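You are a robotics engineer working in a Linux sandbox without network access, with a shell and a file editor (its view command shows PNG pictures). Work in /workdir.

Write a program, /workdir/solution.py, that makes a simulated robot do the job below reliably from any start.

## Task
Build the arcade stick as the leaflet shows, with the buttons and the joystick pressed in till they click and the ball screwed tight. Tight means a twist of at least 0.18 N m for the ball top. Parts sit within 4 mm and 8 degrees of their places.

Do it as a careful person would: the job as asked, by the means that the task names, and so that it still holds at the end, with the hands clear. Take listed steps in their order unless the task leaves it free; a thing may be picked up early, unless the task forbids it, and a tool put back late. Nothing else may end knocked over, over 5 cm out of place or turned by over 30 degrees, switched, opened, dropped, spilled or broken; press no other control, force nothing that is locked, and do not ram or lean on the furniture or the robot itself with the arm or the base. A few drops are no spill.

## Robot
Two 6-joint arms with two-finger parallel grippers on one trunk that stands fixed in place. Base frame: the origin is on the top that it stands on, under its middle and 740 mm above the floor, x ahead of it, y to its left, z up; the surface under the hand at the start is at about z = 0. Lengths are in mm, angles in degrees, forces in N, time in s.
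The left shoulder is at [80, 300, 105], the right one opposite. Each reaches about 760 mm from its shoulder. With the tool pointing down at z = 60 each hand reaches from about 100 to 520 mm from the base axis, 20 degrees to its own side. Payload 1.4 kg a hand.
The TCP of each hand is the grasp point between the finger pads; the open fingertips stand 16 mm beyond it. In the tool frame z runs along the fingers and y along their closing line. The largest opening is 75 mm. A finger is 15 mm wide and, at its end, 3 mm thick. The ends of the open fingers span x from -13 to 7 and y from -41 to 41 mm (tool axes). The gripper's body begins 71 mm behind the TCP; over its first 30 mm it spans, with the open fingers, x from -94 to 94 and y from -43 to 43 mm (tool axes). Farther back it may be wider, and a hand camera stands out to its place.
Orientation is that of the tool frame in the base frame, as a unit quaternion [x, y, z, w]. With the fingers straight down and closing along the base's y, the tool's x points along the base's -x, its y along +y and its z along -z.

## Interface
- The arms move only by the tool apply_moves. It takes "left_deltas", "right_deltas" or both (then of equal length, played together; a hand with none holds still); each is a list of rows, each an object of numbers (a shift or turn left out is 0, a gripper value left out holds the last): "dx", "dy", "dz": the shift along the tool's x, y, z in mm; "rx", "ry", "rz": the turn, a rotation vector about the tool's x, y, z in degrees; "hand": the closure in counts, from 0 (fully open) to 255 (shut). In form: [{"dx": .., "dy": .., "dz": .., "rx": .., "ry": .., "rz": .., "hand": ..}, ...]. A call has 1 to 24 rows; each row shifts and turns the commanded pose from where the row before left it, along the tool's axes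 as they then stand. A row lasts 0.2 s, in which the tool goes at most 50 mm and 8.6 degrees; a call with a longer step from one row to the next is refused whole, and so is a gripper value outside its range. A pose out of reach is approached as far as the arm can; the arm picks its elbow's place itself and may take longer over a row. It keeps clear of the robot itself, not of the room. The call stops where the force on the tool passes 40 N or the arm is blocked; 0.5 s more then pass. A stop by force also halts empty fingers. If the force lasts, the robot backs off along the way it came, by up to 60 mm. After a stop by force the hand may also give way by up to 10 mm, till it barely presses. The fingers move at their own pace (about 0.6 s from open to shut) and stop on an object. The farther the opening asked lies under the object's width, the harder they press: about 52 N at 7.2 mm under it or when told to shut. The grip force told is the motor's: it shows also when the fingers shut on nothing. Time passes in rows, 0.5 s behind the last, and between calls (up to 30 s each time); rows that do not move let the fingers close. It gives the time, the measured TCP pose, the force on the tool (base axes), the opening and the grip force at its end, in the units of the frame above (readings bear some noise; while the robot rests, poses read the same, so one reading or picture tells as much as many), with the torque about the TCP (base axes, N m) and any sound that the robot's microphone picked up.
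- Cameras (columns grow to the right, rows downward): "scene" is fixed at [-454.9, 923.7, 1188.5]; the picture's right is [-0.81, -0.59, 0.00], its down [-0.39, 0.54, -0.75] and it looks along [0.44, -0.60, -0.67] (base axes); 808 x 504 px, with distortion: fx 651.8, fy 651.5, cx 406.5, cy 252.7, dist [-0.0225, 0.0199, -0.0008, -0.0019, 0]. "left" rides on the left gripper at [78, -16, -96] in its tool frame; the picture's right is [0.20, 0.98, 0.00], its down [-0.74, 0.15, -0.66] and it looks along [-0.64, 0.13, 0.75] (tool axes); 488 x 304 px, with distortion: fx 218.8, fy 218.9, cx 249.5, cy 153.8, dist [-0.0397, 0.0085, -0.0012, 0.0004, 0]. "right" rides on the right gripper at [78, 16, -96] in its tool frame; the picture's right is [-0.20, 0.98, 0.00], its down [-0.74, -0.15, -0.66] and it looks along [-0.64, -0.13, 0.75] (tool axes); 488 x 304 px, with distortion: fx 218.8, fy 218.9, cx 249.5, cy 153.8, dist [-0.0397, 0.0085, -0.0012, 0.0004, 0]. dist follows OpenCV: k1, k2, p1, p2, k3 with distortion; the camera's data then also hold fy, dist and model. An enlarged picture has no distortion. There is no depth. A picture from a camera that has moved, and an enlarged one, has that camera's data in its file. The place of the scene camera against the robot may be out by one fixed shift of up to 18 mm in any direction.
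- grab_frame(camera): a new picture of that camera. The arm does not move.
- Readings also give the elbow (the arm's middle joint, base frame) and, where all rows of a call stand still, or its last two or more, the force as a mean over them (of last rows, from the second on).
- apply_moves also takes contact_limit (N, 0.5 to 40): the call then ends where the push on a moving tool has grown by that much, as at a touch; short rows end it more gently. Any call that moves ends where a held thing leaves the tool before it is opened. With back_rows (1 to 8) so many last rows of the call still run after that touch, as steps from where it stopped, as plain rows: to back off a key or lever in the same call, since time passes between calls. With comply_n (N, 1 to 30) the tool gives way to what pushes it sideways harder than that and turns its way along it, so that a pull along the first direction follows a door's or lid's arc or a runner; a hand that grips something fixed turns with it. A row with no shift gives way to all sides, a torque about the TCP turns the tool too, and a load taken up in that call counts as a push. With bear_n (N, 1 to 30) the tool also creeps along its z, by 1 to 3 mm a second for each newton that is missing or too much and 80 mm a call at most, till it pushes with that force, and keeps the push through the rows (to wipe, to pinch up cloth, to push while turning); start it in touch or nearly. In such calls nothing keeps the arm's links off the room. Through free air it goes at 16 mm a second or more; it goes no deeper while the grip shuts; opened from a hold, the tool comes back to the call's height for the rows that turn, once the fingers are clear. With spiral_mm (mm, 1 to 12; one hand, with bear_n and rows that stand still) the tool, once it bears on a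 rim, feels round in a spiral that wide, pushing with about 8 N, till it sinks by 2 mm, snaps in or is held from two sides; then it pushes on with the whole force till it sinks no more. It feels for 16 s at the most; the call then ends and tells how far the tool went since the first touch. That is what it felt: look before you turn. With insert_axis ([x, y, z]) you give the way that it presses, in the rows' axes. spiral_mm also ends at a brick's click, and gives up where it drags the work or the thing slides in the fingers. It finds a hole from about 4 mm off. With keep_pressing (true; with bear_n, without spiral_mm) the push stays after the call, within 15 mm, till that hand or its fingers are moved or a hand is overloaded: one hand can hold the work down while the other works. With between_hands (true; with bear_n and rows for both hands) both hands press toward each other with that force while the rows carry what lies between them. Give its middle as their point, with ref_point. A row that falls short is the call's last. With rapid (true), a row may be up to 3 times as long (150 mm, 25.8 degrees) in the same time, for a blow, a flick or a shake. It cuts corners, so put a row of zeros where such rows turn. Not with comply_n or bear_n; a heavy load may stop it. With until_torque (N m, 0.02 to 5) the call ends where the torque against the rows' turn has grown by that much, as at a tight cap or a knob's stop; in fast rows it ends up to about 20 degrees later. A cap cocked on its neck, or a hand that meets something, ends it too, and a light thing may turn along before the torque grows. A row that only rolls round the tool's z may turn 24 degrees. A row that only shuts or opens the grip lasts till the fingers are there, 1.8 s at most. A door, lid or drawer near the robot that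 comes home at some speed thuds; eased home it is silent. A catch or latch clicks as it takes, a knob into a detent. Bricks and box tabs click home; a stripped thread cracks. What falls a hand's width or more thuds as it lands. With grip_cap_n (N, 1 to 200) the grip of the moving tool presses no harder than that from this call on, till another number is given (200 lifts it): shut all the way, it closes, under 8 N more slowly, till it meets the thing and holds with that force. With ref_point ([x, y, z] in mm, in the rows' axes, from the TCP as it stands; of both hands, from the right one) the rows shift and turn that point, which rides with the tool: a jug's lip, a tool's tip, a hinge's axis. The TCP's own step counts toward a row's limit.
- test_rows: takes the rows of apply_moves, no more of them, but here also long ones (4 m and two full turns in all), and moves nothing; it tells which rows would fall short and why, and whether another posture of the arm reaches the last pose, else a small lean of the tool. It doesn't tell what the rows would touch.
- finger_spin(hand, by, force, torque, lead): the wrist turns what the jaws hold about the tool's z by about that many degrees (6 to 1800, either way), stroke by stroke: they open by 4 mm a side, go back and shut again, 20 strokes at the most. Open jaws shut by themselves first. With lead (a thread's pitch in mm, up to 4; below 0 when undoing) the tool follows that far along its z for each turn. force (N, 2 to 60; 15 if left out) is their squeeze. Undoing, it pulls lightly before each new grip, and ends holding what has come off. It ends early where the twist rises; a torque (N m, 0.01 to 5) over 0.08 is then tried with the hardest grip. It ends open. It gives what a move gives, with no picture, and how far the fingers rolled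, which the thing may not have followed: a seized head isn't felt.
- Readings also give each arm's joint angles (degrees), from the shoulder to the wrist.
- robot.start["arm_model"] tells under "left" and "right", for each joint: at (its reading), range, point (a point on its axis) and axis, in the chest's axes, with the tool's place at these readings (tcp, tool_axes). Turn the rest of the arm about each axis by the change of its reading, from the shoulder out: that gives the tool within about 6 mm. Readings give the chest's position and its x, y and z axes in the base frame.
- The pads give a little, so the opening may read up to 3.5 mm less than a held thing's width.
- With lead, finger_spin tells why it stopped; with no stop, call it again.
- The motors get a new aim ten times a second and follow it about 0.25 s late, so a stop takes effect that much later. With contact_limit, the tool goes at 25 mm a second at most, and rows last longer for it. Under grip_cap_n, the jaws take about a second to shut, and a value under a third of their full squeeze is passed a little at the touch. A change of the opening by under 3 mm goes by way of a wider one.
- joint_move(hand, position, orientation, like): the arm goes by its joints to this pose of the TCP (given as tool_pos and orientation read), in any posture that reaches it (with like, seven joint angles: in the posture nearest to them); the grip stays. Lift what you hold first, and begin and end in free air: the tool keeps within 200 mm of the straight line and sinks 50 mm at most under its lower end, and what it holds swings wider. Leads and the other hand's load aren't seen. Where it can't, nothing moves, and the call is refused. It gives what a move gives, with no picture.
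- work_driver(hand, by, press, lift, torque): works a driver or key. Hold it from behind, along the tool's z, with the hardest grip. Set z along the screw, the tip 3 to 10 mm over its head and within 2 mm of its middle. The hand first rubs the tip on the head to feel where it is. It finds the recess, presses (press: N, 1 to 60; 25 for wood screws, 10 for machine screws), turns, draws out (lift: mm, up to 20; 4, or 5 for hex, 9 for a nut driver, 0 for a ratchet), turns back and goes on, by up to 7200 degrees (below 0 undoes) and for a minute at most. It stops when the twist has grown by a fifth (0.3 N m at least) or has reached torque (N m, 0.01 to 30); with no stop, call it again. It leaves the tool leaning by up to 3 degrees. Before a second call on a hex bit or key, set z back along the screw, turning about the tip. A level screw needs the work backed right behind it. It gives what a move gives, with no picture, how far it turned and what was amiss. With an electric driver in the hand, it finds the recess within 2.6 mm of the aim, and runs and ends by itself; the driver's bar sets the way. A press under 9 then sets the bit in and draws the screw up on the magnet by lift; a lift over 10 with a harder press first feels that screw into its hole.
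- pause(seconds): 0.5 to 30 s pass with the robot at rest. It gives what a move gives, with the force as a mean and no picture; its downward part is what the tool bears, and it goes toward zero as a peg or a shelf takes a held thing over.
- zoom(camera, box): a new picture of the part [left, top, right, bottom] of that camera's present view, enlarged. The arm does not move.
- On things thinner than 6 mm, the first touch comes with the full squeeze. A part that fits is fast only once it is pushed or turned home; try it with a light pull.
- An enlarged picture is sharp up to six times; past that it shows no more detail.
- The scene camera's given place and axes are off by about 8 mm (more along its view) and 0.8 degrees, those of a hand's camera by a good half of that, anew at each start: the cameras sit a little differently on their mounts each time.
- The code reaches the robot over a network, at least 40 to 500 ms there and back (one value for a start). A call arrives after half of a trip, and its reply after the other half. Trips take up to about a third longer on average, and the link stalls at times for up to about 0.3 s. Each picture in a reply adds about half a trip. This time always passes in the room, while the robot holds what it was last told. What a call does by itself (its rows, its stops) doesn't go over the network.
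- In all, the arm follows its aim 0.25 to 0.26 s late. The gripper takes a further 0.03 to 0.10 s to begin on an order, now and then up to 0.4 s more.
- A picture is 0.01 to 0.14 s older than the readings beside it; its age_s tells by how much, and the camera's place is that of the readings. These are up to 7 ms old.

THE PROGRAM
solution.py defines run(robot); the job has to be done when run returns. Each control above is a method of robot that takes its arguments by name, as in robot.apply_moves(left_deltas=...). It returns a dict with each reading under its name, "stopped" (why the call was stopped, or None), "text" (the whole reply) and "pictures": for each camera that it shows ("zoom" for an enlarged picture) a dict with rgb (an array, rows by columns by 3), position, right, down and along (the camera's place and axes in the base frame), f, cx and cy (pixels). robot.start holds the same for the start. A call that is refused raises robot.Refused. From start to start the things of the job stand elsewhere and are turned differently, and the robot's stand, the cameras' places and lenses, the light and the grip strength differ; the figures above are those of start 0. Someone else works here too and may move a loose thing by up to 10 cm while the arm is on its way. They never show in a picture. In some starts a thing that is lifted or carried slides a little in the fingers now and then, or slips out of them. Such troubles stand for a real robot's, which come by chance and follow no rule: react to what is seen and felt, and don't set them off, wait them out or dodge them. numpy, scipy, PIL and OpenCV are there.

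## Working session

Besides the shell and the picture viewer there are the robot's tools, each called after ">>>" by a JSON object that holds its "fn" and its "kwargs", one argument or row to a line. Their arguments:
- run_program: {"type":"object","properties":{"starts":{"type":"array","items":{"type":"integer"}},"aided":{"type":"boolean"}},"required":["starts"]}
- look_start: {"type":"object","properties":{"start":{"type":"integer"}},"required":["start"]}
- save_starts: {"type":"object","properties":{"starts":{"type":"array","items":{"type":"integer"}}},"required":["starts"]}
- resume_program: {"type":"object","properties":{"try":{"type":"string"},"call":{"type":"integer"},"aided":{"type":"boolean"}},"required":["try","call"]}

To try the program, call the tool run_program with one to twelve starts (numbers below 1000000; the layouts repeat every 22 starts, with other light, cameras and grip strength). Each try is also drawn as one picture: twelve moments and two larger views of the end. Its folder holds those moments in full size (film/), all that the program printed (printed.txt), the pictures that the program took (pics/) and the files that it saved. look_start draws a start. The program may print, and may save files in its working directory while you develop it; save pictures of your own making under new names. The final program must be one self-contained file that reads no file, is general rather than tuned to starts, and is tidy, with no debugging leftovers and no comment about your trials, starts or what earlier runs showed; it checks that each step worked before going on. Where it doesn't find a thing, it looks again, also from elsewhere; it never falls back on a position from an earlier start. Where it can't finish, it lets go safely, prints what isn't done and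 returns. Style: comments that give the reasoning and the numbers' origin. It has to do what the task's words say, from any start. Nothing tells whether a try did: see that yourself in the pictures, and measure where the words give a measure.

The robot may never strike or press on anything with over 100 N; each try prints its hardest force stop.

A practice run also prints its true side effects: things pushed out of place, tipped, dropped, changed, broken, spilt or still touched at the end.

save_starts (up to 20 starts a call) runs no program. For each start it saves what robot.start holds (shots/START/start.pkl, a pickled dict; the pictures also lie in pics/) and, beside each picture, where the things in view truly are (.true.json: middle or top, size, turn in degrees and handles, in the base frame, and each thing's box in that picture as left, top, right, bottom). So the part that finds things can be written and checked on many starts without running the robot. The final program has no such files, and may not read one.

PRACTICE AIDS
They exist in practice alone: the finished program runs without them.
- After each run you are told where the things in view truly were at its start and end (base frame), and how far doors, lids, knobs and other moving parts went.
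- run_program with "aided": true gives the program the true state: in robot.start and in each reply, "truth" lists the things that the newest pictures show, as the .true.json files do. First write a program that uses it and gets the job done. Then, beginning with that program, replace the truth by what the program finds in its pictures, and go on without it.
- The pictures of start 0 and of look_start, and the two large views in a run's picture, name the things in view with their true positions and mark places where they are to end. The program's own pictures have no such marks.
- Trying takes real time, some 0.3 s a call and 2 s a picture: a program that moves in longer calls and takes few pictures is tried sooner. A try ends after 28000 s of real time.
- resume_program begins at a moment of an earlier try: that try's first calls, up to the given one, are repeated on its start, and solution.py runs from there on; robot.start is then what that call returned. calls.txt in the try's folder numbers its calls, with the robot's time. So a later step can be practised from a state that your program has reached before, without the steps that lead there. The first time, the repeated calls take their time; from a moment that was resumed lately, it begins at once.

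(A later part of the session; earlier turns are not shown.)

```bash
cd /workdir; cat src/e_find.py src/f_clear.py src/g_bench.py
```

```text
# ---------------------------------------------------------------- finding things in a picture

def grid_around(centre, half, cell):
    steps = np.arange(-half, half + cell / 2, cell)
    return np.stack(np.meshgrid(centre[0] + steps, centre[1] + steps, indexing="ij"), -1)


def from_above(view, grid, z, mask):
    """The picture laid on a level plane, and where it shows that plane."""
    points = np.dstack([grid, np.full(grid.shape[:2], z)])
    return sample(view.image, view.pixels(points)), view.shows(points, mask)


def peaks(scores, count, apart):
    """The places of the highest scores, no two closer than `apart` cells."""
    scores = scores.copy()
    for _ in range(count):
        i, j = np.unravel_index(scores.argmax(), scores.shape)
        yield i, j
        scores[max(0, i - apart):i + apart + 1, max(0, j - apart):j + apart + 1] = -np.inf


def case_pattern(filled, yaw, cell):
    """Where the case's top is dark (channel 0) and coloured (channel 1), seen from above."""
    half = int(170 / cell)
    pattern = np.zeros((2, 2 * half + 1, 2 * half + 1), np.float32)

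    def paint(points, dark, coloured):
        corners = cv2.convexHull(((carry(upright(0, 0, 0, yaw), points)[:, 1::-1] / cell + half) * 16).astype(np.int32))
        for layer, value in zip(pattern, (dark, coloured)):
            cv2.fillConvexPoly(layer, corners, value, shift=4)

    paint(case_body(np.eye(4)) * 0.95, -0.6, -0.6)
    strip, *patches = label_pieces()
    paint(strip.points, 0.3, 0.3)
    for patch in patches:
        paint(patch.points, 0, 1.5)
    for number, seat in enumerate(SEATS[:len(BUTTON_SEATS) + 1]):
        paint(hole_piece(seat).points, float(number >= filled), float(number < filled and seat is not STICK_SEAT))
    return np.dstack(pattern)


def find_case(view, filled, heights=(0.0,), yaws=np.arange(60) * 6 * DEGREE):
    """The case's pose as this picture alone tells it, or None.

    Before the calibration the camera's height is in doubt, so several are tried.
    """
    cell, mask, guesses = 5.0, view.cover(), []
    grid = grid_around(view.eye[:2] + 150 * unit(view.camera[:2, 2]), 330, cell)
    patterns = [case_pattern(filled, yaw, cell) for yaw in yaws]
    for z in CASE_HEIGHT + np.array(heights):
        image, seen = from_above(view, grid, z, mask)
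        value = image.max(2)
        ground = cv2.morphologyEx(value, cv2.MORPH_CLOSE, np.ones((13, 13), np.uint8))
        dark = np.clip((0.65 - value / (ground + 1e-3)) / 0.25, 0, 1)
        coloured = np.clip(((value - image.min(2)) / (value + 0.1) - 0.25) / 0.2, 0, 1)
        marks = np.dstack([dark * (1 - coloured), coloured]) * seen[..., None]
        half = len(patterns[0]) // 2
        marks = np.pad(marks, ((half, half), (half, half), (0, 0)))
        scores = np.array([cv2.matchTemplate(marks, pattern, cv2.TM_CCORR) for pattern in patterns])
        guesses += [(scores[:, i, j].max(), upright(*grid[i, j], z, yaws[scores[:, i, j].argmax()]))
                    for i, j in peaks(scores.max(0), 2, 4)]
    guesses.sort(key=lambda guess: -guess[0])
    # A score of 90 is about three holes, the least that can fix the pose.
    fits = [fit(view, guess, case_pieces(filled), [25] * 3 + [6 * DEGREE] * 3, 8, view.tool, mask)
            for score, guess in guesses[:3] if score > max(90, 0.8 * guesses[0][0])]
    best = max(fits, key=lambda found: found.count * found.support, default=None)
    return best if best and best.support > 0.7 and best.count > 100 else None


def find_fingers(view):
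    """The tool's true pose, by the fingers' outline.  The camera may sit over 10 mm off its place."""
    pieces, mask = hand_pieces(view.opening), np.zeros(view.size[::-1], np.uint8)
    starts = [view.tool @ shift(*step) for step in block(*[(-7, 0, 7)] * 3)]
    reach = view.focal[0] / 25   # 5 mm at the fingertips
    fits = [fit(view, start, pieces, [8] * 3 + [0.5 * DEGREE] * 3, reach, view.tool, mask) for start in starts]
    return max(fits, key=lambda found: found.support)


def calibrate(arms, sightings, fingers):
    """Fits the arms' errors, their cameras' mounts and the case's pose to what was seen.

    `sightings` and `fingers` are pairs of a view and a fit in it, of the case and of the
    fingers.  Returns the case's pose and how badly each sighting agrees (1 is usual).
    """
    def whiten(found, floor):
        return np.linalg.cholesky(inverse(inverse(found.information) + np.diag(np.square(floor)))).T

    groups = []
    for arm in arms:
        mine = [(view, found) for view, found in sightings if view.arm is arm]
        tips = [(view, found) for view, found in fingers if view.arm is arm]
        groups.append(dict(
            arm=arm, q=np.array([view.q for view, _ in mine]), way=np.array([view.way for view, _ in mine]),
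            camera_in_case=np.array([inverse(found.pose) @ view.camera for view, found in mine]),
            # What this model of the arm cannot explain: about 0.6 mm and 0.15 degrees.
            weights=np.array([whiten(found, [0.6] * 3 + [0.15 * DEGREE] * 3) for _, found in mine]),
            tips=[(inverse(view.camera) @ found.pose, whiten(found, [0.1] * 3 + [0.3 * DEGREE] * 3))
                  for view, found in tips]))
    first = sightings[0][1].pose
    mount_spread = np.array([5] * 3 + [0.6 * DEGREE] * 3)

    def unpack(state):
        case = upright(first[0, 3] + state[0], first[1, 3] + state[1], CASE_HEIGHT, yaw_of(first) + state[2] * DEGREE)
        return case, [(USUAL_ERRORS + own[:3] * ERROR_SPREAD, arm.given_mount @ twist(own[3] * mount_spread),
                       shift(*arm.base) @ twist(USUAL_FOOT + own[4] * FOOT_SPREAD) @ shift(*-arm.base))
                      for arm, own in zip(arms, state[3:].reshape(-1, 5, 6))]

    def misses(state):
        case, models = unpack(state)
        of_case, of_fingers = [], []
        for group, (errors, mount, foot) in zip(groups, models):
            of_fingers += [weight @ untwist(mount @ tool) for tool, weight in group["tips"]]
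            if len(group["q"]):
                tools = foot @ group["arm"].nominal(group["q"] + group["arm"].bend(group["q"], group["way"], errors))
                miss = untwist(inverse(tools) @ case @ group["camera_in_case"] @ inverse(mount))
                of_case += list(np.einsum("nij,nj->ni", group["weights"], miss))
        return np.array(of_case), np.ravel(of_fingers)

    def residuals(state):
        of_case, of_fingers = misses(state)
        # Damping large misses keeps one false sighting from spoiling the rest.
        of_case = of_case / (1 + (length(of_case)[:, None] / 6) ** 2) ** 0.35
        return np.r_[of_case.ravel(), of_fingers, state[3:]]

    state = least_squares(residuals, np.zeros(3 + 30 * len(arms)), max_nfev=40, ftol=1e-4).x
    case, models = unpack(state)
    for arm, model in zip(arms, models):
        arm.errors, arm.mount, arm.foot = model
    views = [view for arm in arms for view, _ in sightings if view.arm is arm]
    return case, dict(zip(views, length(misses(state)[0]) / np.sqrt(6)))


def colour_masks(view):
    hsv = cv2.cvtColor(view.image, cv2.COLOR_RGB2HSV)
    vivid = (hsv[..., 1] > 0.4) & (hsv[..., 1] * hsv[..., 2] > 0.09)
    # Red, orange and yellow lie 22 degrees apart; the others have more room.
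    return {colour: (vivid & (np.abs(wrap(hsv[..., 0] - hue, 360)) < (10 if hue < 60 else 20))).astype(np.uint8)
            for colour, hue in HUES.items()}


def silhouette(view, frame, kind):
    mask = np.zeros(view.size[::-1], np.uint8)
    for piece in kind.pieces:
        cv2.fillConvexPoly(mask, (view.hull(carry(frame, piece.points))[1] * 8).round().astype(np.int32), 1, shift=3)
    return mask


def loose_spread(kind, sideways):
    """How far off a part that stands on the table may be; its yaw matters only for the joystick."""
    return [sideways, sideways, 1.5, 0.5 * DEGREE, 0.5 * DEGREE, 6 * DEGREE if kind is JOYSTICK else 1e-4]


def on_table(view, kind, frame):
    """Slides a fitted pose along the line of sight till the part stands on the table."""
    ray = place_of(frame) - view.eye
    spot = view.eye + ray * (kind.rest - view.eye[2]) / ray[2]
    return upright(*spot, yaw_of(frame))


def find_coloured(view, hidden):
    """Upright coloured parts on the table, as (kind, pose); `hidden` masks what is known to be else."""
    found = []
    for colour, mask in colour_masks(view).items():
        count, labels, stats, middles = cv2.connectedComponentsWithStats(mask & (1 - hidden))
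        for label in range(1, count):
            spot = view.on_plane(middles[label], 16.0)[0]
            scale = view.focal[0] / max(view.depth(spot), 1)   # pixels per mm
            if not 0.35 < scale or not 150 < stats[label, cv2.CC_STAT_AREA] / scale ** 2 < 2600:
                continue
            blob = cv2.morphologyEx((labels == label).astype(np.uint8), cv2.MORPH_CLOSE, np.ones((5, 5), np.uint8))
            options = []
            for kind in [BUTTONS[colour]] + ([SLEEVE, BALL] if colour == "red" else []):
                result = fit(view, upright(*spot[:2]), kind.pieces, loose_spread(kind, 10), 7 * scale, mask=hidden)
                shape = silhouette(view, result.pose, kind)
                shown = shape & (1 - hidden)
                overlap = (shown & blob).sum() / max((shown | blob).sum(), 1)
                whole = shown.sum() > 0.7 * shape.sum() and view.within(view.pixels(place_of(result.pose) + 15 * UP), 8 * scale)
                if whole and overlap > 0.7 and result.support > 0.7:
                    options.append((overlap + result.support, kind, on_table(view, kind, result.pose)))
            if options:
                found.append(max(options, key=lambda option: option[0]))
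    return found


# ---------------------------------------------------------------- keeping clear of things

# A box, grown sideways by `radius` so that it serves as a drum too; `into` leads into its frame.
Solid = namedtuple("Solid", "into half radius")


def solid(frame, xs, ys, zs, radius=0.0):
    bounds = np.array([xs, ys, zs], float)
    return Solid(inverse(frame @ shift(*bounds.mean(1))), np.ptp(bounds, axis=1) / 2, radius)


def post(frame, radius, low, high):
    return solid(frame, (0, 0), (0, 0), (low, high), radius)


def rod(start, end, radius):
    rotation = Rotation.align_vectors([unit(np.subtract(end, start))], [UP])[0].as_matrix()
    return post(pose(rotation, start), radius, -radius, length(np.subtract(end, start)) + radius)


def distance(body, points):
    x, y, z = np.moveaxis(np.abs(points @ body.into[:3, :3].T + body.into[:3, 3]) - body.half, -1, 0)
    side = np.hypot(np.maximum(x, 0), np.maximum(y, 0)) + np.minimum(np.maximum(x, y), 0) - body.radius
    return np.hypot(np.maximum(side, 0), np.maximum(z, 0)) + np.minimum(np.maximum(side, z), 0)


def gap(spheres, solids):
    """The least distance between each stack of spheres (x, y, z, radius) and any solid, up to 60."""
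    least = np.full(spheres.shape[:-2], 60.0)
    if spheres.size:
        low, high = spheres[..., :3].reshape(-1, 3).min(0), spheres[..., :3].reshape(-1, 3).max(0)
        for body in solids:
            if distance(body, (low + high) / 2) < length(high - low) / 2 + 100:
                least = np.minimum(least, (distance(body, spheres[..., :3]) - spheres[..., 3]).min(-1))
    return least


def part_solids(kind, frame):
    if kind is JOYSTICK:
        return [solid(frame, (-27, 27), (-27, 27), (0, PLATE_TOP)), post(frame, 4.5, 0, SHAFT_TOP)]
    if kind in BUTTON_KINDS:
        return [post(frame, kind.radius, 0, 25.7), post(frame, kind.radius - 4.7, 0, kind.height)]
    return [post(frame, kind.radius, 0, kind.height)]


def hand_spheres(opening):
    """Spheres that fill the fingers, the gripper's body and the camera, in the tool's frame."""
    spheres = [(x, y, -86, 15) for x in (-79, -55, -32, -8) for y in (-28, 0, 28)]
    spheres += [(40, 0, -100, 20), (82, 14, -103, 20), (82, -14, -103, 20), (-44, 0, -125, 30)]
    # Height, back edge and thickness of a finger, from its tip to its root.
    for z, back, thick in ((14.6, -6, 2.7), (8, -12, 4), (0, -19, 5.5), (-10, -26, 7), (-20, -33, 11),
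                           (-30, -40, 15), (-42, -60, 20), (-58, -84, 25)):
        xs = np.linspace(back + thick / 2, 7 - thick / 2, int((7 - back) / max(thick, 6)) + 1)
        spheres += [(x, side * (opening + thick) / 2, z, thick / 2) for x in xs for side in (-1, 1)]
    return np.array(spheres)


def load_spheres(kind, held):
    rims = [ring(kind.radius, z, 12) for z in (0, min(kind.height, 30))]
    return np.pad(carry(held, np.vstack(rims)), ((0, 0), (0, 1)))


def carried(tool, spheres):
    centres = carry(tool, spheres[:, :3])
    return np.concatenate([centres, np.broadcast_to(spheres[:, 3:], centres.shape[:-1] + (1,))], -1)


def limbs(arm, q):
    """The tool's pose, and the arm as rods (start, end, radius): upper arm, forearm, wrist, two motors."""
    tool, axes, points = arm.true_chain(q)
    shoulder, elbow, wrist = (points[..., i, :] for i in (1, 2, 3))
    knuckle, palm = np.moveaxis(carry(tool, [[-44, 0, -166], [-44, 0, -125]]), -2, 0)
    return tool, [(shoulder, elbow, 40), (elbow, wrist, 42), (wrist, knuckle, 38), (knuckle, palm, 32),
                  (knuckle - 45 * axes[..., 4, :], knuckle - 70 * axes[..., 4, :], 38)]


def arm_solids(arm, q):
    tool, rods = limbs(arm, q)
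    return [rod(*each) for each in rods] + [solid(tool, (-94, 102), (-62, 62), (-125, -40)),
                                            solid(tool, (-45, 7), (-50, 50), (-40, 16))]


def foot_solids(arm):
    """The arm's column, and the plate that it is bolted on."""
    frame = arm.foot @ shift(*arm.base[:2])
    return [post(frame, 50, 0, 145), solid(frame, (-40, 40), (-100, 100), (0, 8))]


def clearance(arm, q, solids, riders):
    """How far the arm and the spheres that ride with its tool stay from the solids, in each posture."""
    tool, rods = limbs(arm, q)
    spheres = []
    for start, end, radius in rods:
        count = 1 + int(np.ceil(length(end - start).max() / 45))
        centres = np.moveaxis(np.linspace(start, end, count), 0, -2)
        spheres.append(np.concatenate([centres, np.full(centres.shape[:-1] + (1,), radius)], -1))
    return np.minimum(gap(np.concatenate(spheres, -2), solids), gap(carried(tool, riders), solids + foot_solids(arm)))


def climb(arm, tool, height):
    """Postures straight up from a pose to that height.

    The wrist cannot point down when the hand is high, so the hand leans outward as far as needed.
    """
    outward = unit((place_of(tool) - arm.base) * [1, 1, 0])
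    leans = turn(np.arange(0, 41, 4)[:, None] * DEGREE * np.cross(outward, UP)) @ tool[:3, :3]
    rises = np.linspace(0, height - tool[2, 3], max(1, int(np.ceil((height - tool[2, 3]) / 15)) + 1))[1:]
    if not len(rises):
        return np.zeros((0, 6))
    q, found = arm.solve(pose(leans, (place_of(tool) + rises[:, None] * UP)[:, None]))
    return q[np.arange(len(q)), found.argmax(1)][found.any(1)]


def tucked(arm, q, reach=200.0):
    """A posture with the same heading and roll, and the hand drawn in and up."""
    target = pose(hand_turn(0, 18 * DEGREE), arm.base * [1, 1, 0] + [reach, 0, 175])
    folded = arm.solve(target)[0]
    folded[[0, 5]] = q[[0, 5]]
    return folded


def parked(arm):
    """Where an arm waits.  Only the left one has room to turn outward."""
    return tucked(arm, np.eye(6)[0] * (25 if arm.side == "left" else 0) * DEGREE, 170)


def route(arm, goal, solids, riders):
    """The postures of a way to the posture `goal`: up, over and down."""
    start, end = arm.tool, arm.tool_for(goal)
    hang = (riders[:, 2] + riders[:, 3]).max()
    # Whatever else stands on the table is lower than this; the swing passes above it.
    unknown = [solid(np.eye(4), (-2000, 2000), (-2000, 2000), (-100, 70))]
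    ends = clearance(arm, np.array([arm.q, goal]), solids, riders)
    best = (-np.inf, None)
    for height in (105 + hang, 135 + hang):
        rise = np.vstack([arm.q, climb(arm, start, height)])
        sink = np.vstack([goal, climb(arm, end, height)])[::-1]
        first, last = tucked(arm, rise[-1]), tucked(arm, sink[0])
        for vias in ([], [first], [last], [first, last]):
            corners = [rise[-1], *vias, sink[0]]
            swing = np.vstack([np.linspace(a, b, int(np.abs(b - a).max() / (4 * DEGREE)) + 2)
                               for a, b in zip(corners, corners[1:])])
            # The way may be as tight as its ends are, and elsewhere should leave 20 mm.
            room = min(clearance(arm, swing, solids, riders).min() + max(0, 20 - ends.min()) / 2,
                       gap(carried(arm.tool_for(swing), riders), unknown).min() + 5, 20)
            if room > best[0] + 2:
                best = (room, np.vstack([rise, swing, sink])[1:])
            if best[0] > 18:
                return best[1]
    if best[0] < 3:
        raise Setback(f"the {arm.side} arm has no free way to {place_of(end).round()}")
    return best[1]
# ---------------------------------------------------------------- what is known of the bench

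@dataclass(eq=False)
class Part:
    kind: Kind
    frame: np.ndarray
    trust: float


class Bench:
    def __init__(self, arms):
        self.arms = arms
        self.case = None
        self.filled = 0
        self.loose = []
        self.stands = []
        self.leaflets = [solid(pose(turn([0, 35 * DEGREE, 0]), (520, -40, 0)), (0, 20), (-290, 290), (0, 290))]
        self.right_edge = min(-445.0, arms[1].tool[1, 3] - 70)

    def solids(self, arm, without=None, later=False):
        """All that this arm has to keep clear of, now or later, when the other one is parked."""
        other = self.arms[1 - self.arms.index(arm)]
        edge = min([self.right_edge] + [part.frame[1, 3] - 62 for part in self.loose])
        found = arm_solids(other, parked(other) if later else other.q) + foot_solids(other) + self.leaflets + [
            solid(np.eye(4), (-2000, 2000), (-2000, edge), (-100, 2000)),
            post(np.eye(4), 50, 0, 48), rod((0, 0, 30), (-164, 0, 534), 24)]
        found += [post(frame, 21, 0, STAND_HEIGHT) for frame in self.stands]
        for part in self.loose:
            if part is not without:
                found += part_solids(part.kind, part.frame)
        if self.case is not None:
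            found.append(solid(self.case, *np.outer(CASE_HALF, (-1, 1)), (-CASE_HEIGHT, 0)))
            for seat in SEATS[:self.filled]:
                found += part_solids(seat.kind, self.case @ shift(*seat.place))
        return found

    def hidden(self, view):
        bodies = [case_body(self.case)]
        for seat in SEATS[:self.filled]:
            bodies += [carry(self.case @ shift(*seat.place), piece.points) for piece in seat.kind.pieces]
        return view.cover(bodies)

    def note_parts(self, view):
        for score, kind, frame in find_coloured(view, self.hidden(view)):
            trust = (view.focal[0] / view.depth(place_of(frame))) ** 2 * score
            near = [part for part in self.loose if length(place_of(part.frame) - place_of(frame)) < 25]
            if all(part.trust < 1.5 * trust for part in near):
                self.loose = [part for part in self.loose if part not in near] + [Part(kind, frame, trust)]
```

```bash
cd /workdir; cat src/h_job.py src/z_dev.py dev/m1.py dev/build.py dev/replay.py dev/lib.py
```

```text
# ---------------------------------------------------------------- choosing grips

YAWS = np.arange(24) * 15 * DEGREE
PITCHES = np.array([0, 6, 12, 18, 26, 34, 42]) * DEGREE
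Grip = namedtuple("Grip", "cost arm pitch tool")


def grip_on(kind, frame, yaw, pitch):
    """The tool's poses that hold an upright part standing at `frame`."""
    rotation = hand_turn(yaw, pitch)
    return pose(rotation, place_of(frame) + kind.grip * UP - rotation[..., 2] * (16 - kind.below))


def letting_go_height(seat):
    """How far above its place a part is let go: the fingertips stop 3 mm above what is under them."""
    floor = 0.0 if seat.kind in BUTTON_KINDS else PLATE_TOP - PLATE_AT
    return max(0.0, floor + 3 - (seat.place[2] + seat.kind.grip - seat.kind.below))


def grip_costs(arm, tools, rises, solids, opening):
    """How bad each pose of the tool is, taken at these heights above itself; infinite where it won't do."""
    stack = np.array([shift(z=rise) @ tools for rise in rises])
    q, found = arm.solve(stack)
    costs = np.full(tools.shape[:-2], np.inf)
    usable = found.all(0)
    if usable.any():
        room = clearance(arm, q[:, usable], solids, hand_spheres(opening)).min(0)
        slack = arm.range_left(q[:, usable]).min(0)
        costs[usable] = (np.where(room > 1, 4 * np.exp(-room / 5), np.inf) + np.exp(-slack / (3 * DEGREE))
                         + 0.1 * q[0, usable, 5] ** 2 + 4 * np.exp(-q[0, usable, 2] / (20 * DEGREE)))
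    return costs


# ---------------------------------------------------------------- the job

class Job:
    def __init__(self, robot):
        self.robot = robot
        self.arms = [Arm(robot, side) for side in ("left", "right")]
        self.bench = Bench(self.arms)

    # ---- moving and looking

    def travel(self, arm, goal, opening=None, load=None):
        riders = hand_spheres(max(arm.opening, opening or 0))
        if load is not None:
            riders = np.vstack([riders, load_spheres(*load)])
        arm.follow(route(arm, goal, self.bench.solids(arm), riders), 32.0, opening)

    def park(self, arm):
        goal = parked(arm)
        if np.abs(arm.q - goal).max() > 5 * DEGREE:
            self.travel(arm, goal)

    def use(self, arm):
        self.park(self.arms[1 - self.arms.index(arm)])

    def look(self, arm, around=None, reach=60.0):
        """A picture of the arm's camera; with `around`, enlarged to `reach` mm about that point."""
        if around is None:
            return View(self.robot.grab_frame(camera=arm.side)["pictures"][arm.side], arm)
        whole = View(self.robot.start["pictures"][arm.side], arm)
        half = np.minimum(reach * whole.focal[0] / whole.depth(around) * np.array([1.6, 1]), whole.size / 2 - 1)
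        middle = np.clip(whole.pixels(around), half, whole.size - half)
        box = np.r_[middle - half, middle + half].round().astype(int).tolist()
        return View(self.robot.zoom(camera=arm.side, box=box)["pictures"]["zoom"], arm)

    def viewpoints(self, arm, lowest):
        """Free postures to look from, with the fingertips at least `lowest` above the table."""
        inward = -1 if arm.side == "left" else 1
        spots = block((180, 260, 340), (lowest + 20, lowest + 55), (4, 14, 28))
        targets = pose(hand_turn(0, spots[:, 2] * DEGREE), arm.base * [1, 1, 0] + np.insert(spots[:, :2], 1, 0, 1))
        bent, found = arm.solve(targets)
        turns = block(inward * np.arange(-80, 101, 20), (-14, 0, 14), np.arange(-105, 106, 35)) * DEGREE
        q = np.repeat(bent[found], len(turns), 0)
        q[:, [0, 4, 5]] = np.tile(turns + [0, 90 * DEGREE, 0], (found.sum(), 1))
        return q[clearance(arm, q, self.bench.solids(arm), hand_spheres(FULL_OPENING)) > 30]

    @staticmethod
    def sharpness(arm, q, points, view):
        """How many pixels a mm at each point would get from each posture; 0 where it would not show."""
        local = carry(inverse(arm.tool_for(q) @ arm.mount), points)
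        depth = np.maximum(local[..., 2], 1)
        pixels = local[..., :2] / depth[..., None] * view.focal + view.centre
        free = view.within(pixels, 20) & (sample(view.cover(margin=10), np.clip(pixels, -9, 9999)) == 0)
        return free * view.focal[0] / length(local)

    # ---- calibration

    def calibrate(self):
        bench, fingers, views, sightings = self.bench, [], [], []
        for arm in self.arms:
            view = View(self.robot.start["pictures"][arm.side], arm)
            view = self.look(arm, place_of(arm.tool), 50)
            fingers.append((view, find_fingers(view)))
            arm.mount = inverse(fingers[-1][1].pose) @ view.camera
        for arm in self.arms:
            self.park(arm)
        for arm in self.arms[::-1]:
            self.use(arm)
            sample_view = View(self.robot.start["pictures"][arm.side], arm)
            options, used = self.viewpoints(arm, 120), []
            for _ in range(9):
                case = bench.case if bench.case is not None else upright(300, -100 - 150 * len(used), CASE_HEIGHT)
                marks = carry(case, [(*seat.place[:2], 0) for seat in SEATS[:11]] + [(-120, 60, 0), (-60, 60, 0)])
                worth = np.minimum(self.sharpness(arm, options, marks, sample_view), 0.8).mean(1)
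                good = options[worth > 0.75 * worth.max()]
                apart = np.min([length((good - q) * [1, 1, 1, 1, 1.5, 0.5]) for q in used + [arm.q]], 0)
                used.append(good[apart.argmax()] if used else options[worth.argmax()])
                self.travel(arm, used[-1], FULL_OPENING)
                views.append(self.look(arm))
                found = find_case(views[-1], 0, (-20, 0, 20))
                if found:
                    sightings.append((views[-1], found))
                    bench.case = upright(*found.pose[:2, 3], CASE_HEIGHT, yaw_of(found.pose))
                if sum(view.arm is arm for view, _ in sightings) >= 6:
                    break
        bench.case, self.misfit = calibrate(self.arms, sightings, fingers)
        for view in views:
            view.locate()
            bench.note_parts(view)

    # ---- taking a part

    def plan(self, seat, parts):
        bench, kind, best = self.bench, seat.kind, (np.inf,)
        yaws, pitches = np.meshgrid(YAWS, PITCHES)
        target = bench.case @ shift(*seat.place)
        for arm in self.arms:
            drop = letting_go_height(seat)
            for part in parts:
                yaws, pitches = np.meshgrid(YAWS + yaw_of(part.frame), PITCHES)
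                takes = grip_on(kind, part.frame, yaws, pitches)
                take = grip_costs(arm, takes, (0, 25), bench.solids(arm, part, True), kind.width + 16)
                puts = grip_on(kind, target, yaws - yaw_of(part.frame) + yaw_of(target), pitches)
                entry = (0 if seat.place[2] < 0 else SHAFT_TOP - PLATE_AT) - seat.place[2]
                put = grip_costs(arm, puts, (drop, entry + 8), bench.solids(arm, None, True), kind.width + 7)
                step = 6 if kind is JOYSTICK else 1
                total = np.array([take + np.roll(put, -k, 1) for k in range(0, 24, step)]) + (pitches / (12 * DEGREE)) ** 2
                k, i, j = np.unravel_index(total.argmin(), total.shape)
                if total[k, i, j] < best[0]:
                    best = (total[k, i, j], arm, part, takes[i, j], puts[i, (j + k * step) % 24])
        return best

    def take(self, arm, part, tool):
        kind = part.kind
        self.use(arm)
        relative = inverse(part.frame) @ tool
        self.travel(arm, climb(arm, tool, max(100.0, tool[2, 3] + 45))[-1], kind.width + 18)
        view = self.look(arm)
        found = fit(view, part.frame, kind.pieces, loose_spread(kind, 8), 12, mask=self.bench.hidden(view))
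        self.note("part", view, found, part.frame)
        if found.support < 0.6:
            raise Setback(f"the {kind.name} is not where it was")
        frame = on_table(view, kind, found.pose)
        tool = frame @ relative
        down = np.vstack([arm.solve(tool)[0], climb(arm, tool, arm.tool[2, 3] - 10)])[::-1]
        arm.follow(down, 14.0)
        arm.trim(np.zeros(3), place_of(tool), across=1.2)
        held = inverse(arm.tool) @ frame
        arm.fingers(0, 6, grip_cap_n=15 if kind is WASHER else 200)
        if abs(arm.opening - kind.width + 1.5) > 3.5:
            raise Setback(f"the fingers closed to {arm.opening} mm on the {kind.name}")
        held[1, 3] = 0
        self.bench.loose.remove(part)
        return held

    def sight(self, arm, seat, held, zoom):
        kind = seat.kind
        view = self.look(arm, place_of(arm.tool @ held), 65) if zoom else self.look(arm)
        scale = view.focal[0] / 130
        spread = [2, 0.5, 2, 1 * DEGREE, 2 * DEGREE, 2 * DEGREE if kind is JOYSTICK else 1e-4]
        pivot = arm.tool @ held @ shift(z=kind.grip)
        pivot = pose(arm.tool[:3, :3], place_of(pivot))
        part = fit(view, arm.tool @ held, kind.pieces, spread, (2 if zoom else 4) * scale, pivot)
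        mask = view.cover([carry(part.pose, piece.points) for piece in kind.pieces])
        case = fit(view, self.bench.case, case_pieces(self.bench.filled), [4] * 3 + [0.5 * DEGREE] * 3,
                   (2 if zoom else 5) * scale, arm.tool, mask)
        self.note("held", view, part, arm.tool @ held)
        self.note("case", view, case, self.bench.case)
        if part.support < 0.5 or case.support < 0.6:
            raise Setback("the part or the case does not show")
        return inverse(arm.tool) @ part.pose, case.pose

    def insert(self, arm, seat, held, tool):
        kind = seat.kind
        entry = (0 if seat.place[2] < 0 else SHAFT_TOP - PLATE_AT) - seat.place[2]
        turned = inverse(self.bench.case @ shift(*seat.place)) @ tool @ held
        yaw = yaw_of(turned)
        if kind is JOYSTICK:
            yaw -= wrap(yaw, np.pi / 2)
        home = upright(*seat.place, yaw)
        self.travel(arm, climb(arm, tool, tool[2, 3] + entry + 20)[-1], load=(kind, held))
        first, case = self.sight(arm, seat, held, False)
        held = first
        arm.go(case @ home @ shift(z=entry + 6) @ inverse(held), 8.0)

        def offset():
            return untwist(inverse(case @ home) @ arm.tool @ held)

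        for attempt in range(5):
            tool = case @ home @ inverse(held)
            arm.trim(place_of(held), place_of(case @ home @ shift(z=entry - 1)), 4,
                     yaw=np.arctan2(-tool[0, 1], tool[1, 1]) if kind is JOYSTICK else None)
            self.note("trimmed", offset())
            if attempt and length(offset()[:2]) < 1.5 and shifted < 1.5:
                arm.sink(place_of(held), offset()[2] - entry + 6)
                self.note("entered", offset())
                if offset()[2] < entry - 3:
                    break
                held, case = self.sight(arm, seat, first, True)
                self.note("blocked", offset())
                arm.sink(place_of(held), offset()[2] - entry - 3)
                continue
            before = offset()
            held, case = self.sight(arm, seat, first, True)
            shifted = length((offset() - before)[:2])
            self.note("seen", offset())
        return held, case, home

    def note(self, *what):
        pass


# ================================================================ development only
import base64, io, pickle, sys, time, traceback, zlib
np.set_printoptions(precision=2, suppress=True, linewidth=220)


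class Log:
    def __init__(s, robot, start=None):
        s.r = robot; s.start = start or robot.start; s.Refused = robot.Refused; s.calls = []; s.t = 0; s.truth = {}; s.base = 0

    def __getattr__(s, n):
        def f(**k):
            try:
                r = getattr(s.r, n)(**k)
            except s.r.Refused as e:
                s.calls.append((n, k, str(e))); raise
            s.t = r.get('time_s', s.t)
            c = dict(r)
            if 'pictures' in c:
                c['pictures'] = {a: dict(p, rgb=cv2.imencode('.png', np.ascontiguousarray(p['rgb']))[1]) for a, p in c['pictures'].items()}
            s.calls.append((n, k, c))
            snd = [l for l in r['text'].split('\n') if not l.startswith(('time_s', 'left_', 'right_', 'chest', 'taken', 'truth')) and 'allow a turn' not in l]
            if n not in ('zoom', 'grab_frame') and (snd or r['stopped']):
                print(f'   [{s.base + len(s.calls)}] {n}:', ' | '.join(snd)[:300])
            return r
        return f

    def save(s):
        pickle.dump((s.start, s.calls), open('log.pkl', 'wb'))


def shared(robot):
    g = globals()
    table = {n: g[n] for n in g if isinstance(g[n], type) and g[n].__module__ == Job.__module__}
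    table.update({k.name: k for k in BUTTON_KINDS + [JOYSTICK, WASHER, SLEEVE, BALL]}, robot=robot)
    return table


def dump_state(job, extra=None):
    names = {id(v): k for k, v in shared(job.robot).items()}

    class P(pickle.Pickler):
        def persistent_id(s, o):
            return names.get(id(o), 'none' if isinstance(o, View) else None)
    f = io.BytesIO()
    start = {k: v for k, v in job.robot.start.items() if k != 'pictures'}
    start['pictures'] = {k: dict(p, rgb=np.zeros_like(p['rgb']) + 128) for k, p in job.robot.start['pictures'].items() if k != 'scene'}
    P(f).dump((start, job, extra, job.robot.base + len(job.robot.calls)))
    return zlib.compress(f.getvalue())


def load_state(robot, data):
    table = shared(robot)

    class U(pickle.Unpickler):
        def persistent_load(s, k):
            return table.get(k)
    robot.start, job, extra, robot.base = U(io.BytesIO(zlib.decompress(data))).load()
    return job, extra


def checkpoint(job, name, extra=None):
    n = job.robot.base + len(job.robot.calls)
    open(f'ck_{n:04d}_{name}.bin', 'wb').write(dump_state(job, extra))


def dev_note(self, what, *a):
    head = f'{self.robot.t:6.1f} [{self.robot.base + len(self.robot.calls)}] {what}'
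    if a and isinstance(a[0], View):
        v, f, was = a
        d = Arm.difference(was, f.pose)
        print(head, 'support %.2f n %d' % (f.support, f.count), 'moved', d * [1, 1, 1, 57.3, 57.3, 57.3])
    elif a and np.shape(a[0]) == (6,):
        print(head, a[0] * [1, 1, 1, 57.3, 57.3, 57.3], *a[1:], *['F', ARM[0].force] if ARM else [])
    else:
        print(head, *a)


ARM = []
Job.note = dev_note
def cheat(job):
    b = job.bench; case = [t for t in TRUTH if 'case' in t['name']][0]
    fix = b.case @ inverse(upright(*case['centre'][:2], 52, case['yaw'] * DEGREE)); b.loose = []
    kinds = {k.name: k for k in BUTTON_KINDS + [JOYSTICK, WASHER, SLEEVE, BALL]}
    for t in TRUTH:
        k = kinds.get(t['name'].replace('arcade ', '').replace('small ', '').replace(' unit', ''))
        if k: b.loose.append(Part(k, fix @ upright(*t['centre'][:2], k.rest, t['yaw'] * DEGREE), 1))
    b.stands = [p.frame @ shift(z=-14) for p in b.loose if p.kind is WASHER]

def finish(job, arm, seat, held, case, home):
    kind = seat.kind
    def state(t): job.note(t, untwist(inverse(case @ home) @ arm.tool @ held))
    if kind is BALL:
        checkpoint(job, 'ball', (arm.side, held, case, home))
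        for i in range(4):
            r = arm.read(job.robot.finger_spin(hand=arm.side, by=720, torque=0.25, lead=1.0)); state('spun')
        return
    tips = (inverse(held) @ [0, 0, 16, 1])[2]
    drop = letting_go_height(seat) + (kind.grip - kind.below - tips if letting_go_height(seat) else 0); print('tips', tips)
    arm.go(case @ home @ shift(z=drop + (3 if kind is JOYSTICK else 0.3)) @ inverse(held), 5.0); state('down')
    if kind is JOYSTICK:
        for f in (6, 12, 18, 24, 30):
            arm.press(place_of(held), f, 3); state(f'press {f}')
            if 'snap' in arm.sounds: break
        arm.send([arm.q + arm.bias] * 2)
    if kind not in BUTTON_KINDS:
        arm.go(shift(z=10) @ arm.tool, 8.0, kind.width + 10, 3)
        return
    rot = (case @ home @ inverse(held))[:3, :3]; tip = np.array([0, 0, 16.]); spot = place_of(case @ home @ shift(z=29.8))
    def at(h): return pose(rot, spot + h * UP - rot @ tip)
    def state(t): job.note(t, np.r_[carry(arm.tool, [tip])[0] - spot, 0, 0, 0])
    arm.go(at(13), 9.0, kind.width + 7, 2)
    arm.go(at(0), 5.0, 0, 2); state('touch')
    for f in (8, 11, 14, 18, 24):
        arm.press(tip, f, 3)
        if 'snap' in arm.sounds: state(f'press {f}'); break
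    else: state('NO SNAP')

def run(robot):
    robot = Log(robot)
    try:
        if CHECKPOINT: job, extra = load_state(robot, CHECKPOINT)
        else:
            job = Job(robot); job.calibrate(); job.misfit = None
        b = job.bench
        if not b.filled: cheat(job)
        for seat in SEATS[b.filled:]:
            parts = [p for p in b.loose if p.kind is seat.kind]
            cost, arm, part, take, put = job.plan(seat, parts)
            ARM[:] = [arm]
            print('---', seat.kind.name, arm.side, round(cost, 2), 'yaw', round(yaw_of(take) / DEGREE), round(yaw_of(put) / DEGREE), 'tilt', round(180 - tilt_of(take) / DEGREE))
            try:
                held = job.take(arm, part, take); print('opening', arm.opening, arm.reply[arm.side + '_grasp_force'])
                finish(job, arm, seat, *job.insert(arm, seat, held, put))
            except Setback as e: print('SETBACK', e)
            b.filled += 1
            checkpoint(job, 'seat')
    except Exception:
        traceback.print_exc(file=sys.stdout)
    finally:
        robot.save()
import glob,sys,base64
src='\n\n'.join(open(f).read().rstrip('\n')+'\n' for f in sorted(glob.glob('/workdir/src/[a-y]_*.py')))
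if len(sys.argv)>1 and sys.argv[1]!='final':
    src+=open('/workdir/src/z_dev.py').read()
    ck=base64.b64encode(open(sys.argv[2],'rb').read()).decode() if len(sys.argv)>2 else ''
    src+='\nCHECKPOINT = base64.b64decode(%r)\n'%ck+open(sys.argv[1]).read()
open('/workdir/solution.py','w').write(src)
compile(src,'solution.py','exec')
"""replay(run): runs the run's own solution.py against its log; hooks get the namespace first."""
import pickle,glob,sys,time,os,cv2,numpy as np
class Done(BaseException): pass
class Replay:
    class Refused(Exception): pass
    def __init__(s,d,stop=None):
        s.start,s.calls=pickle.load(open(d+'/log.pkl','rb')); s.n=0; s.stop=stop
    def __getattr__(s,name):
        def f(**k):
            if s.n>=len(s.calls) or (s.stop and s.n>=s.stop): raise Done()
            n,kk,r=s.calls[s.n]; s.n+=1
            if n!=name: print('DIVERGED at',s.n,n,name); raise Done()
            if isinstance(r,str): raise s.Refused(r)
            r=dict(r)
            if 'pictures' in r: r['pictures']={a:dict(p,rgb=cv2.imdecode(p['rgb'],1)) for a,p in r['pictures'].items()}
            return r
        return f
def replay(d,hook=None,stop=None,quiet=True):
    d=glob.glob(f'/workdir/runs/{d}*')[0]; import types
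    m=types.ModuleType('sol'); sys.modules['sol']=m; g=m.__dict__
    exec(compile(open(d+'/solution.py').read(),d+'/solution.py','exec'),g)
    g['Log'].save=lambda s:None; g['checkpoint']=lambda *a,**k:None
    if quiet: g['print']=lambda *a,**k:None
    r=Replay(d,stop)
    if hook: hook(g,r)
    try: g['run'](r)
    except Done: pass
    return g
def show(v,k=1,gain=200): return cv2.resize(np.clip(v.image*gain,0,255).astype(np.uint8),None,fx=k,fy=k,interpolation=cv2.INTER_CUBIC)
def sheet(ims,cols,name='/workdir/tmp/a.png'):
    h=max(i.shape[0] for i in ims); w=max(i.shape[1] for i in ims); W=np.zeros((h*((len(ims)+cols-1)//cols),w*cols,3),np.uint8)
    for n,i in enumerate(ims): W[n//cols*h:n//cols*h+i.shape[0],n%cols*w:n%cols*w+i.shape[1]]=i
    cv2.imwrite(name,W[...,::-1])
def fits_hook(store,k=1,lo=0,hi=10**9):
    """draws every fit into its picture: green = edge found, magenta = not"""
    def hook(g,r):
        real=g['fit']
        def fit(view,frame,pieces,spread,reach,pivot=None,mask=None):
            f=real(view,frame,pieces,spread,reach,pivot,mask)
            if lo<=r.n<=hi:
                im=store.setdefault((r.n,id(view)),show(view,k))
                P,N,T,W,E=g['trace'](view,f.pose,pieces,view.cover() if mask is None else mask)
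                if len(P)>1:
                    px=view.pixels(g['carry'](f.pose,P)); off,st=g['find_edges'](view,px,N,T,E,2)
                    for u,ok in zip(px,(st>.012)&(abs(off)<1.1)):
                        cv2.circle(im,tuple(((u+.5)*k-.5).round().astype(int).tolist()),1,(0,255,0) if ok else (255,0,255),-1)
            return f
        g['fit']=fit
    return hook
import glob,pickle,json,sys,time
_src=''.join(open(f).read() for f in sorted(glob.glob('/workdir/src/[a-y]_*.py')))
open('/workdir/tmp/all.py','w').write(_src)
exec(compile(_src,'/workdir/tmp/all.py','exec'))
np.set_printoptions(precision=2,suppress=True,linewidth=200)
class Dummy:
    def __init__(s,start): s.start=start
class Fixed:
    q=way=None; opening=75
    def __init__(s,p): s.mount=np.eye(4); s.T=camera_pose(p)
    def tool_for(s,*a): return s.T
def show(v,k=1,gain=200): return cv2.resize(np.clip(v.image*gain,0,255).astype(np.uint8),None,fx=k,fy=k,interpolation=cv2.INTER_CUBIC)
def draw(im,v,frame,pieces,k=1,mask=None,col=(0,255,255)):
    P=trace(v,frame,pieces,v.cover() if mask is None else mask)[0]
    for u in v.pixels(carry(frame,P)):
        x,y=((u+.5)*k-.5).round().astype(int)
        if 0<=y<im.shape[0] and 0<=x<im.shape[1]: cv2.circle(im,(x,y),int(k>1.5),col,-1)
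    return im
def sheet(ims,cols,name='tmp/a.png'):
    h=max(i.shape[0] for i in ims); w=max(i.shape[1] for i in ims); W=np.zeros((h*((len(ims)+cols-1)//cols),w*cols,3),np.uint8)
    for n,i in enumerate(ims): W[n//cols*h:n//cols*h+i.shape[0],n%cols*w:n%cols*w+i.shape[1]]=i
    cv2.imwrite(name,W[...,::-1])
```

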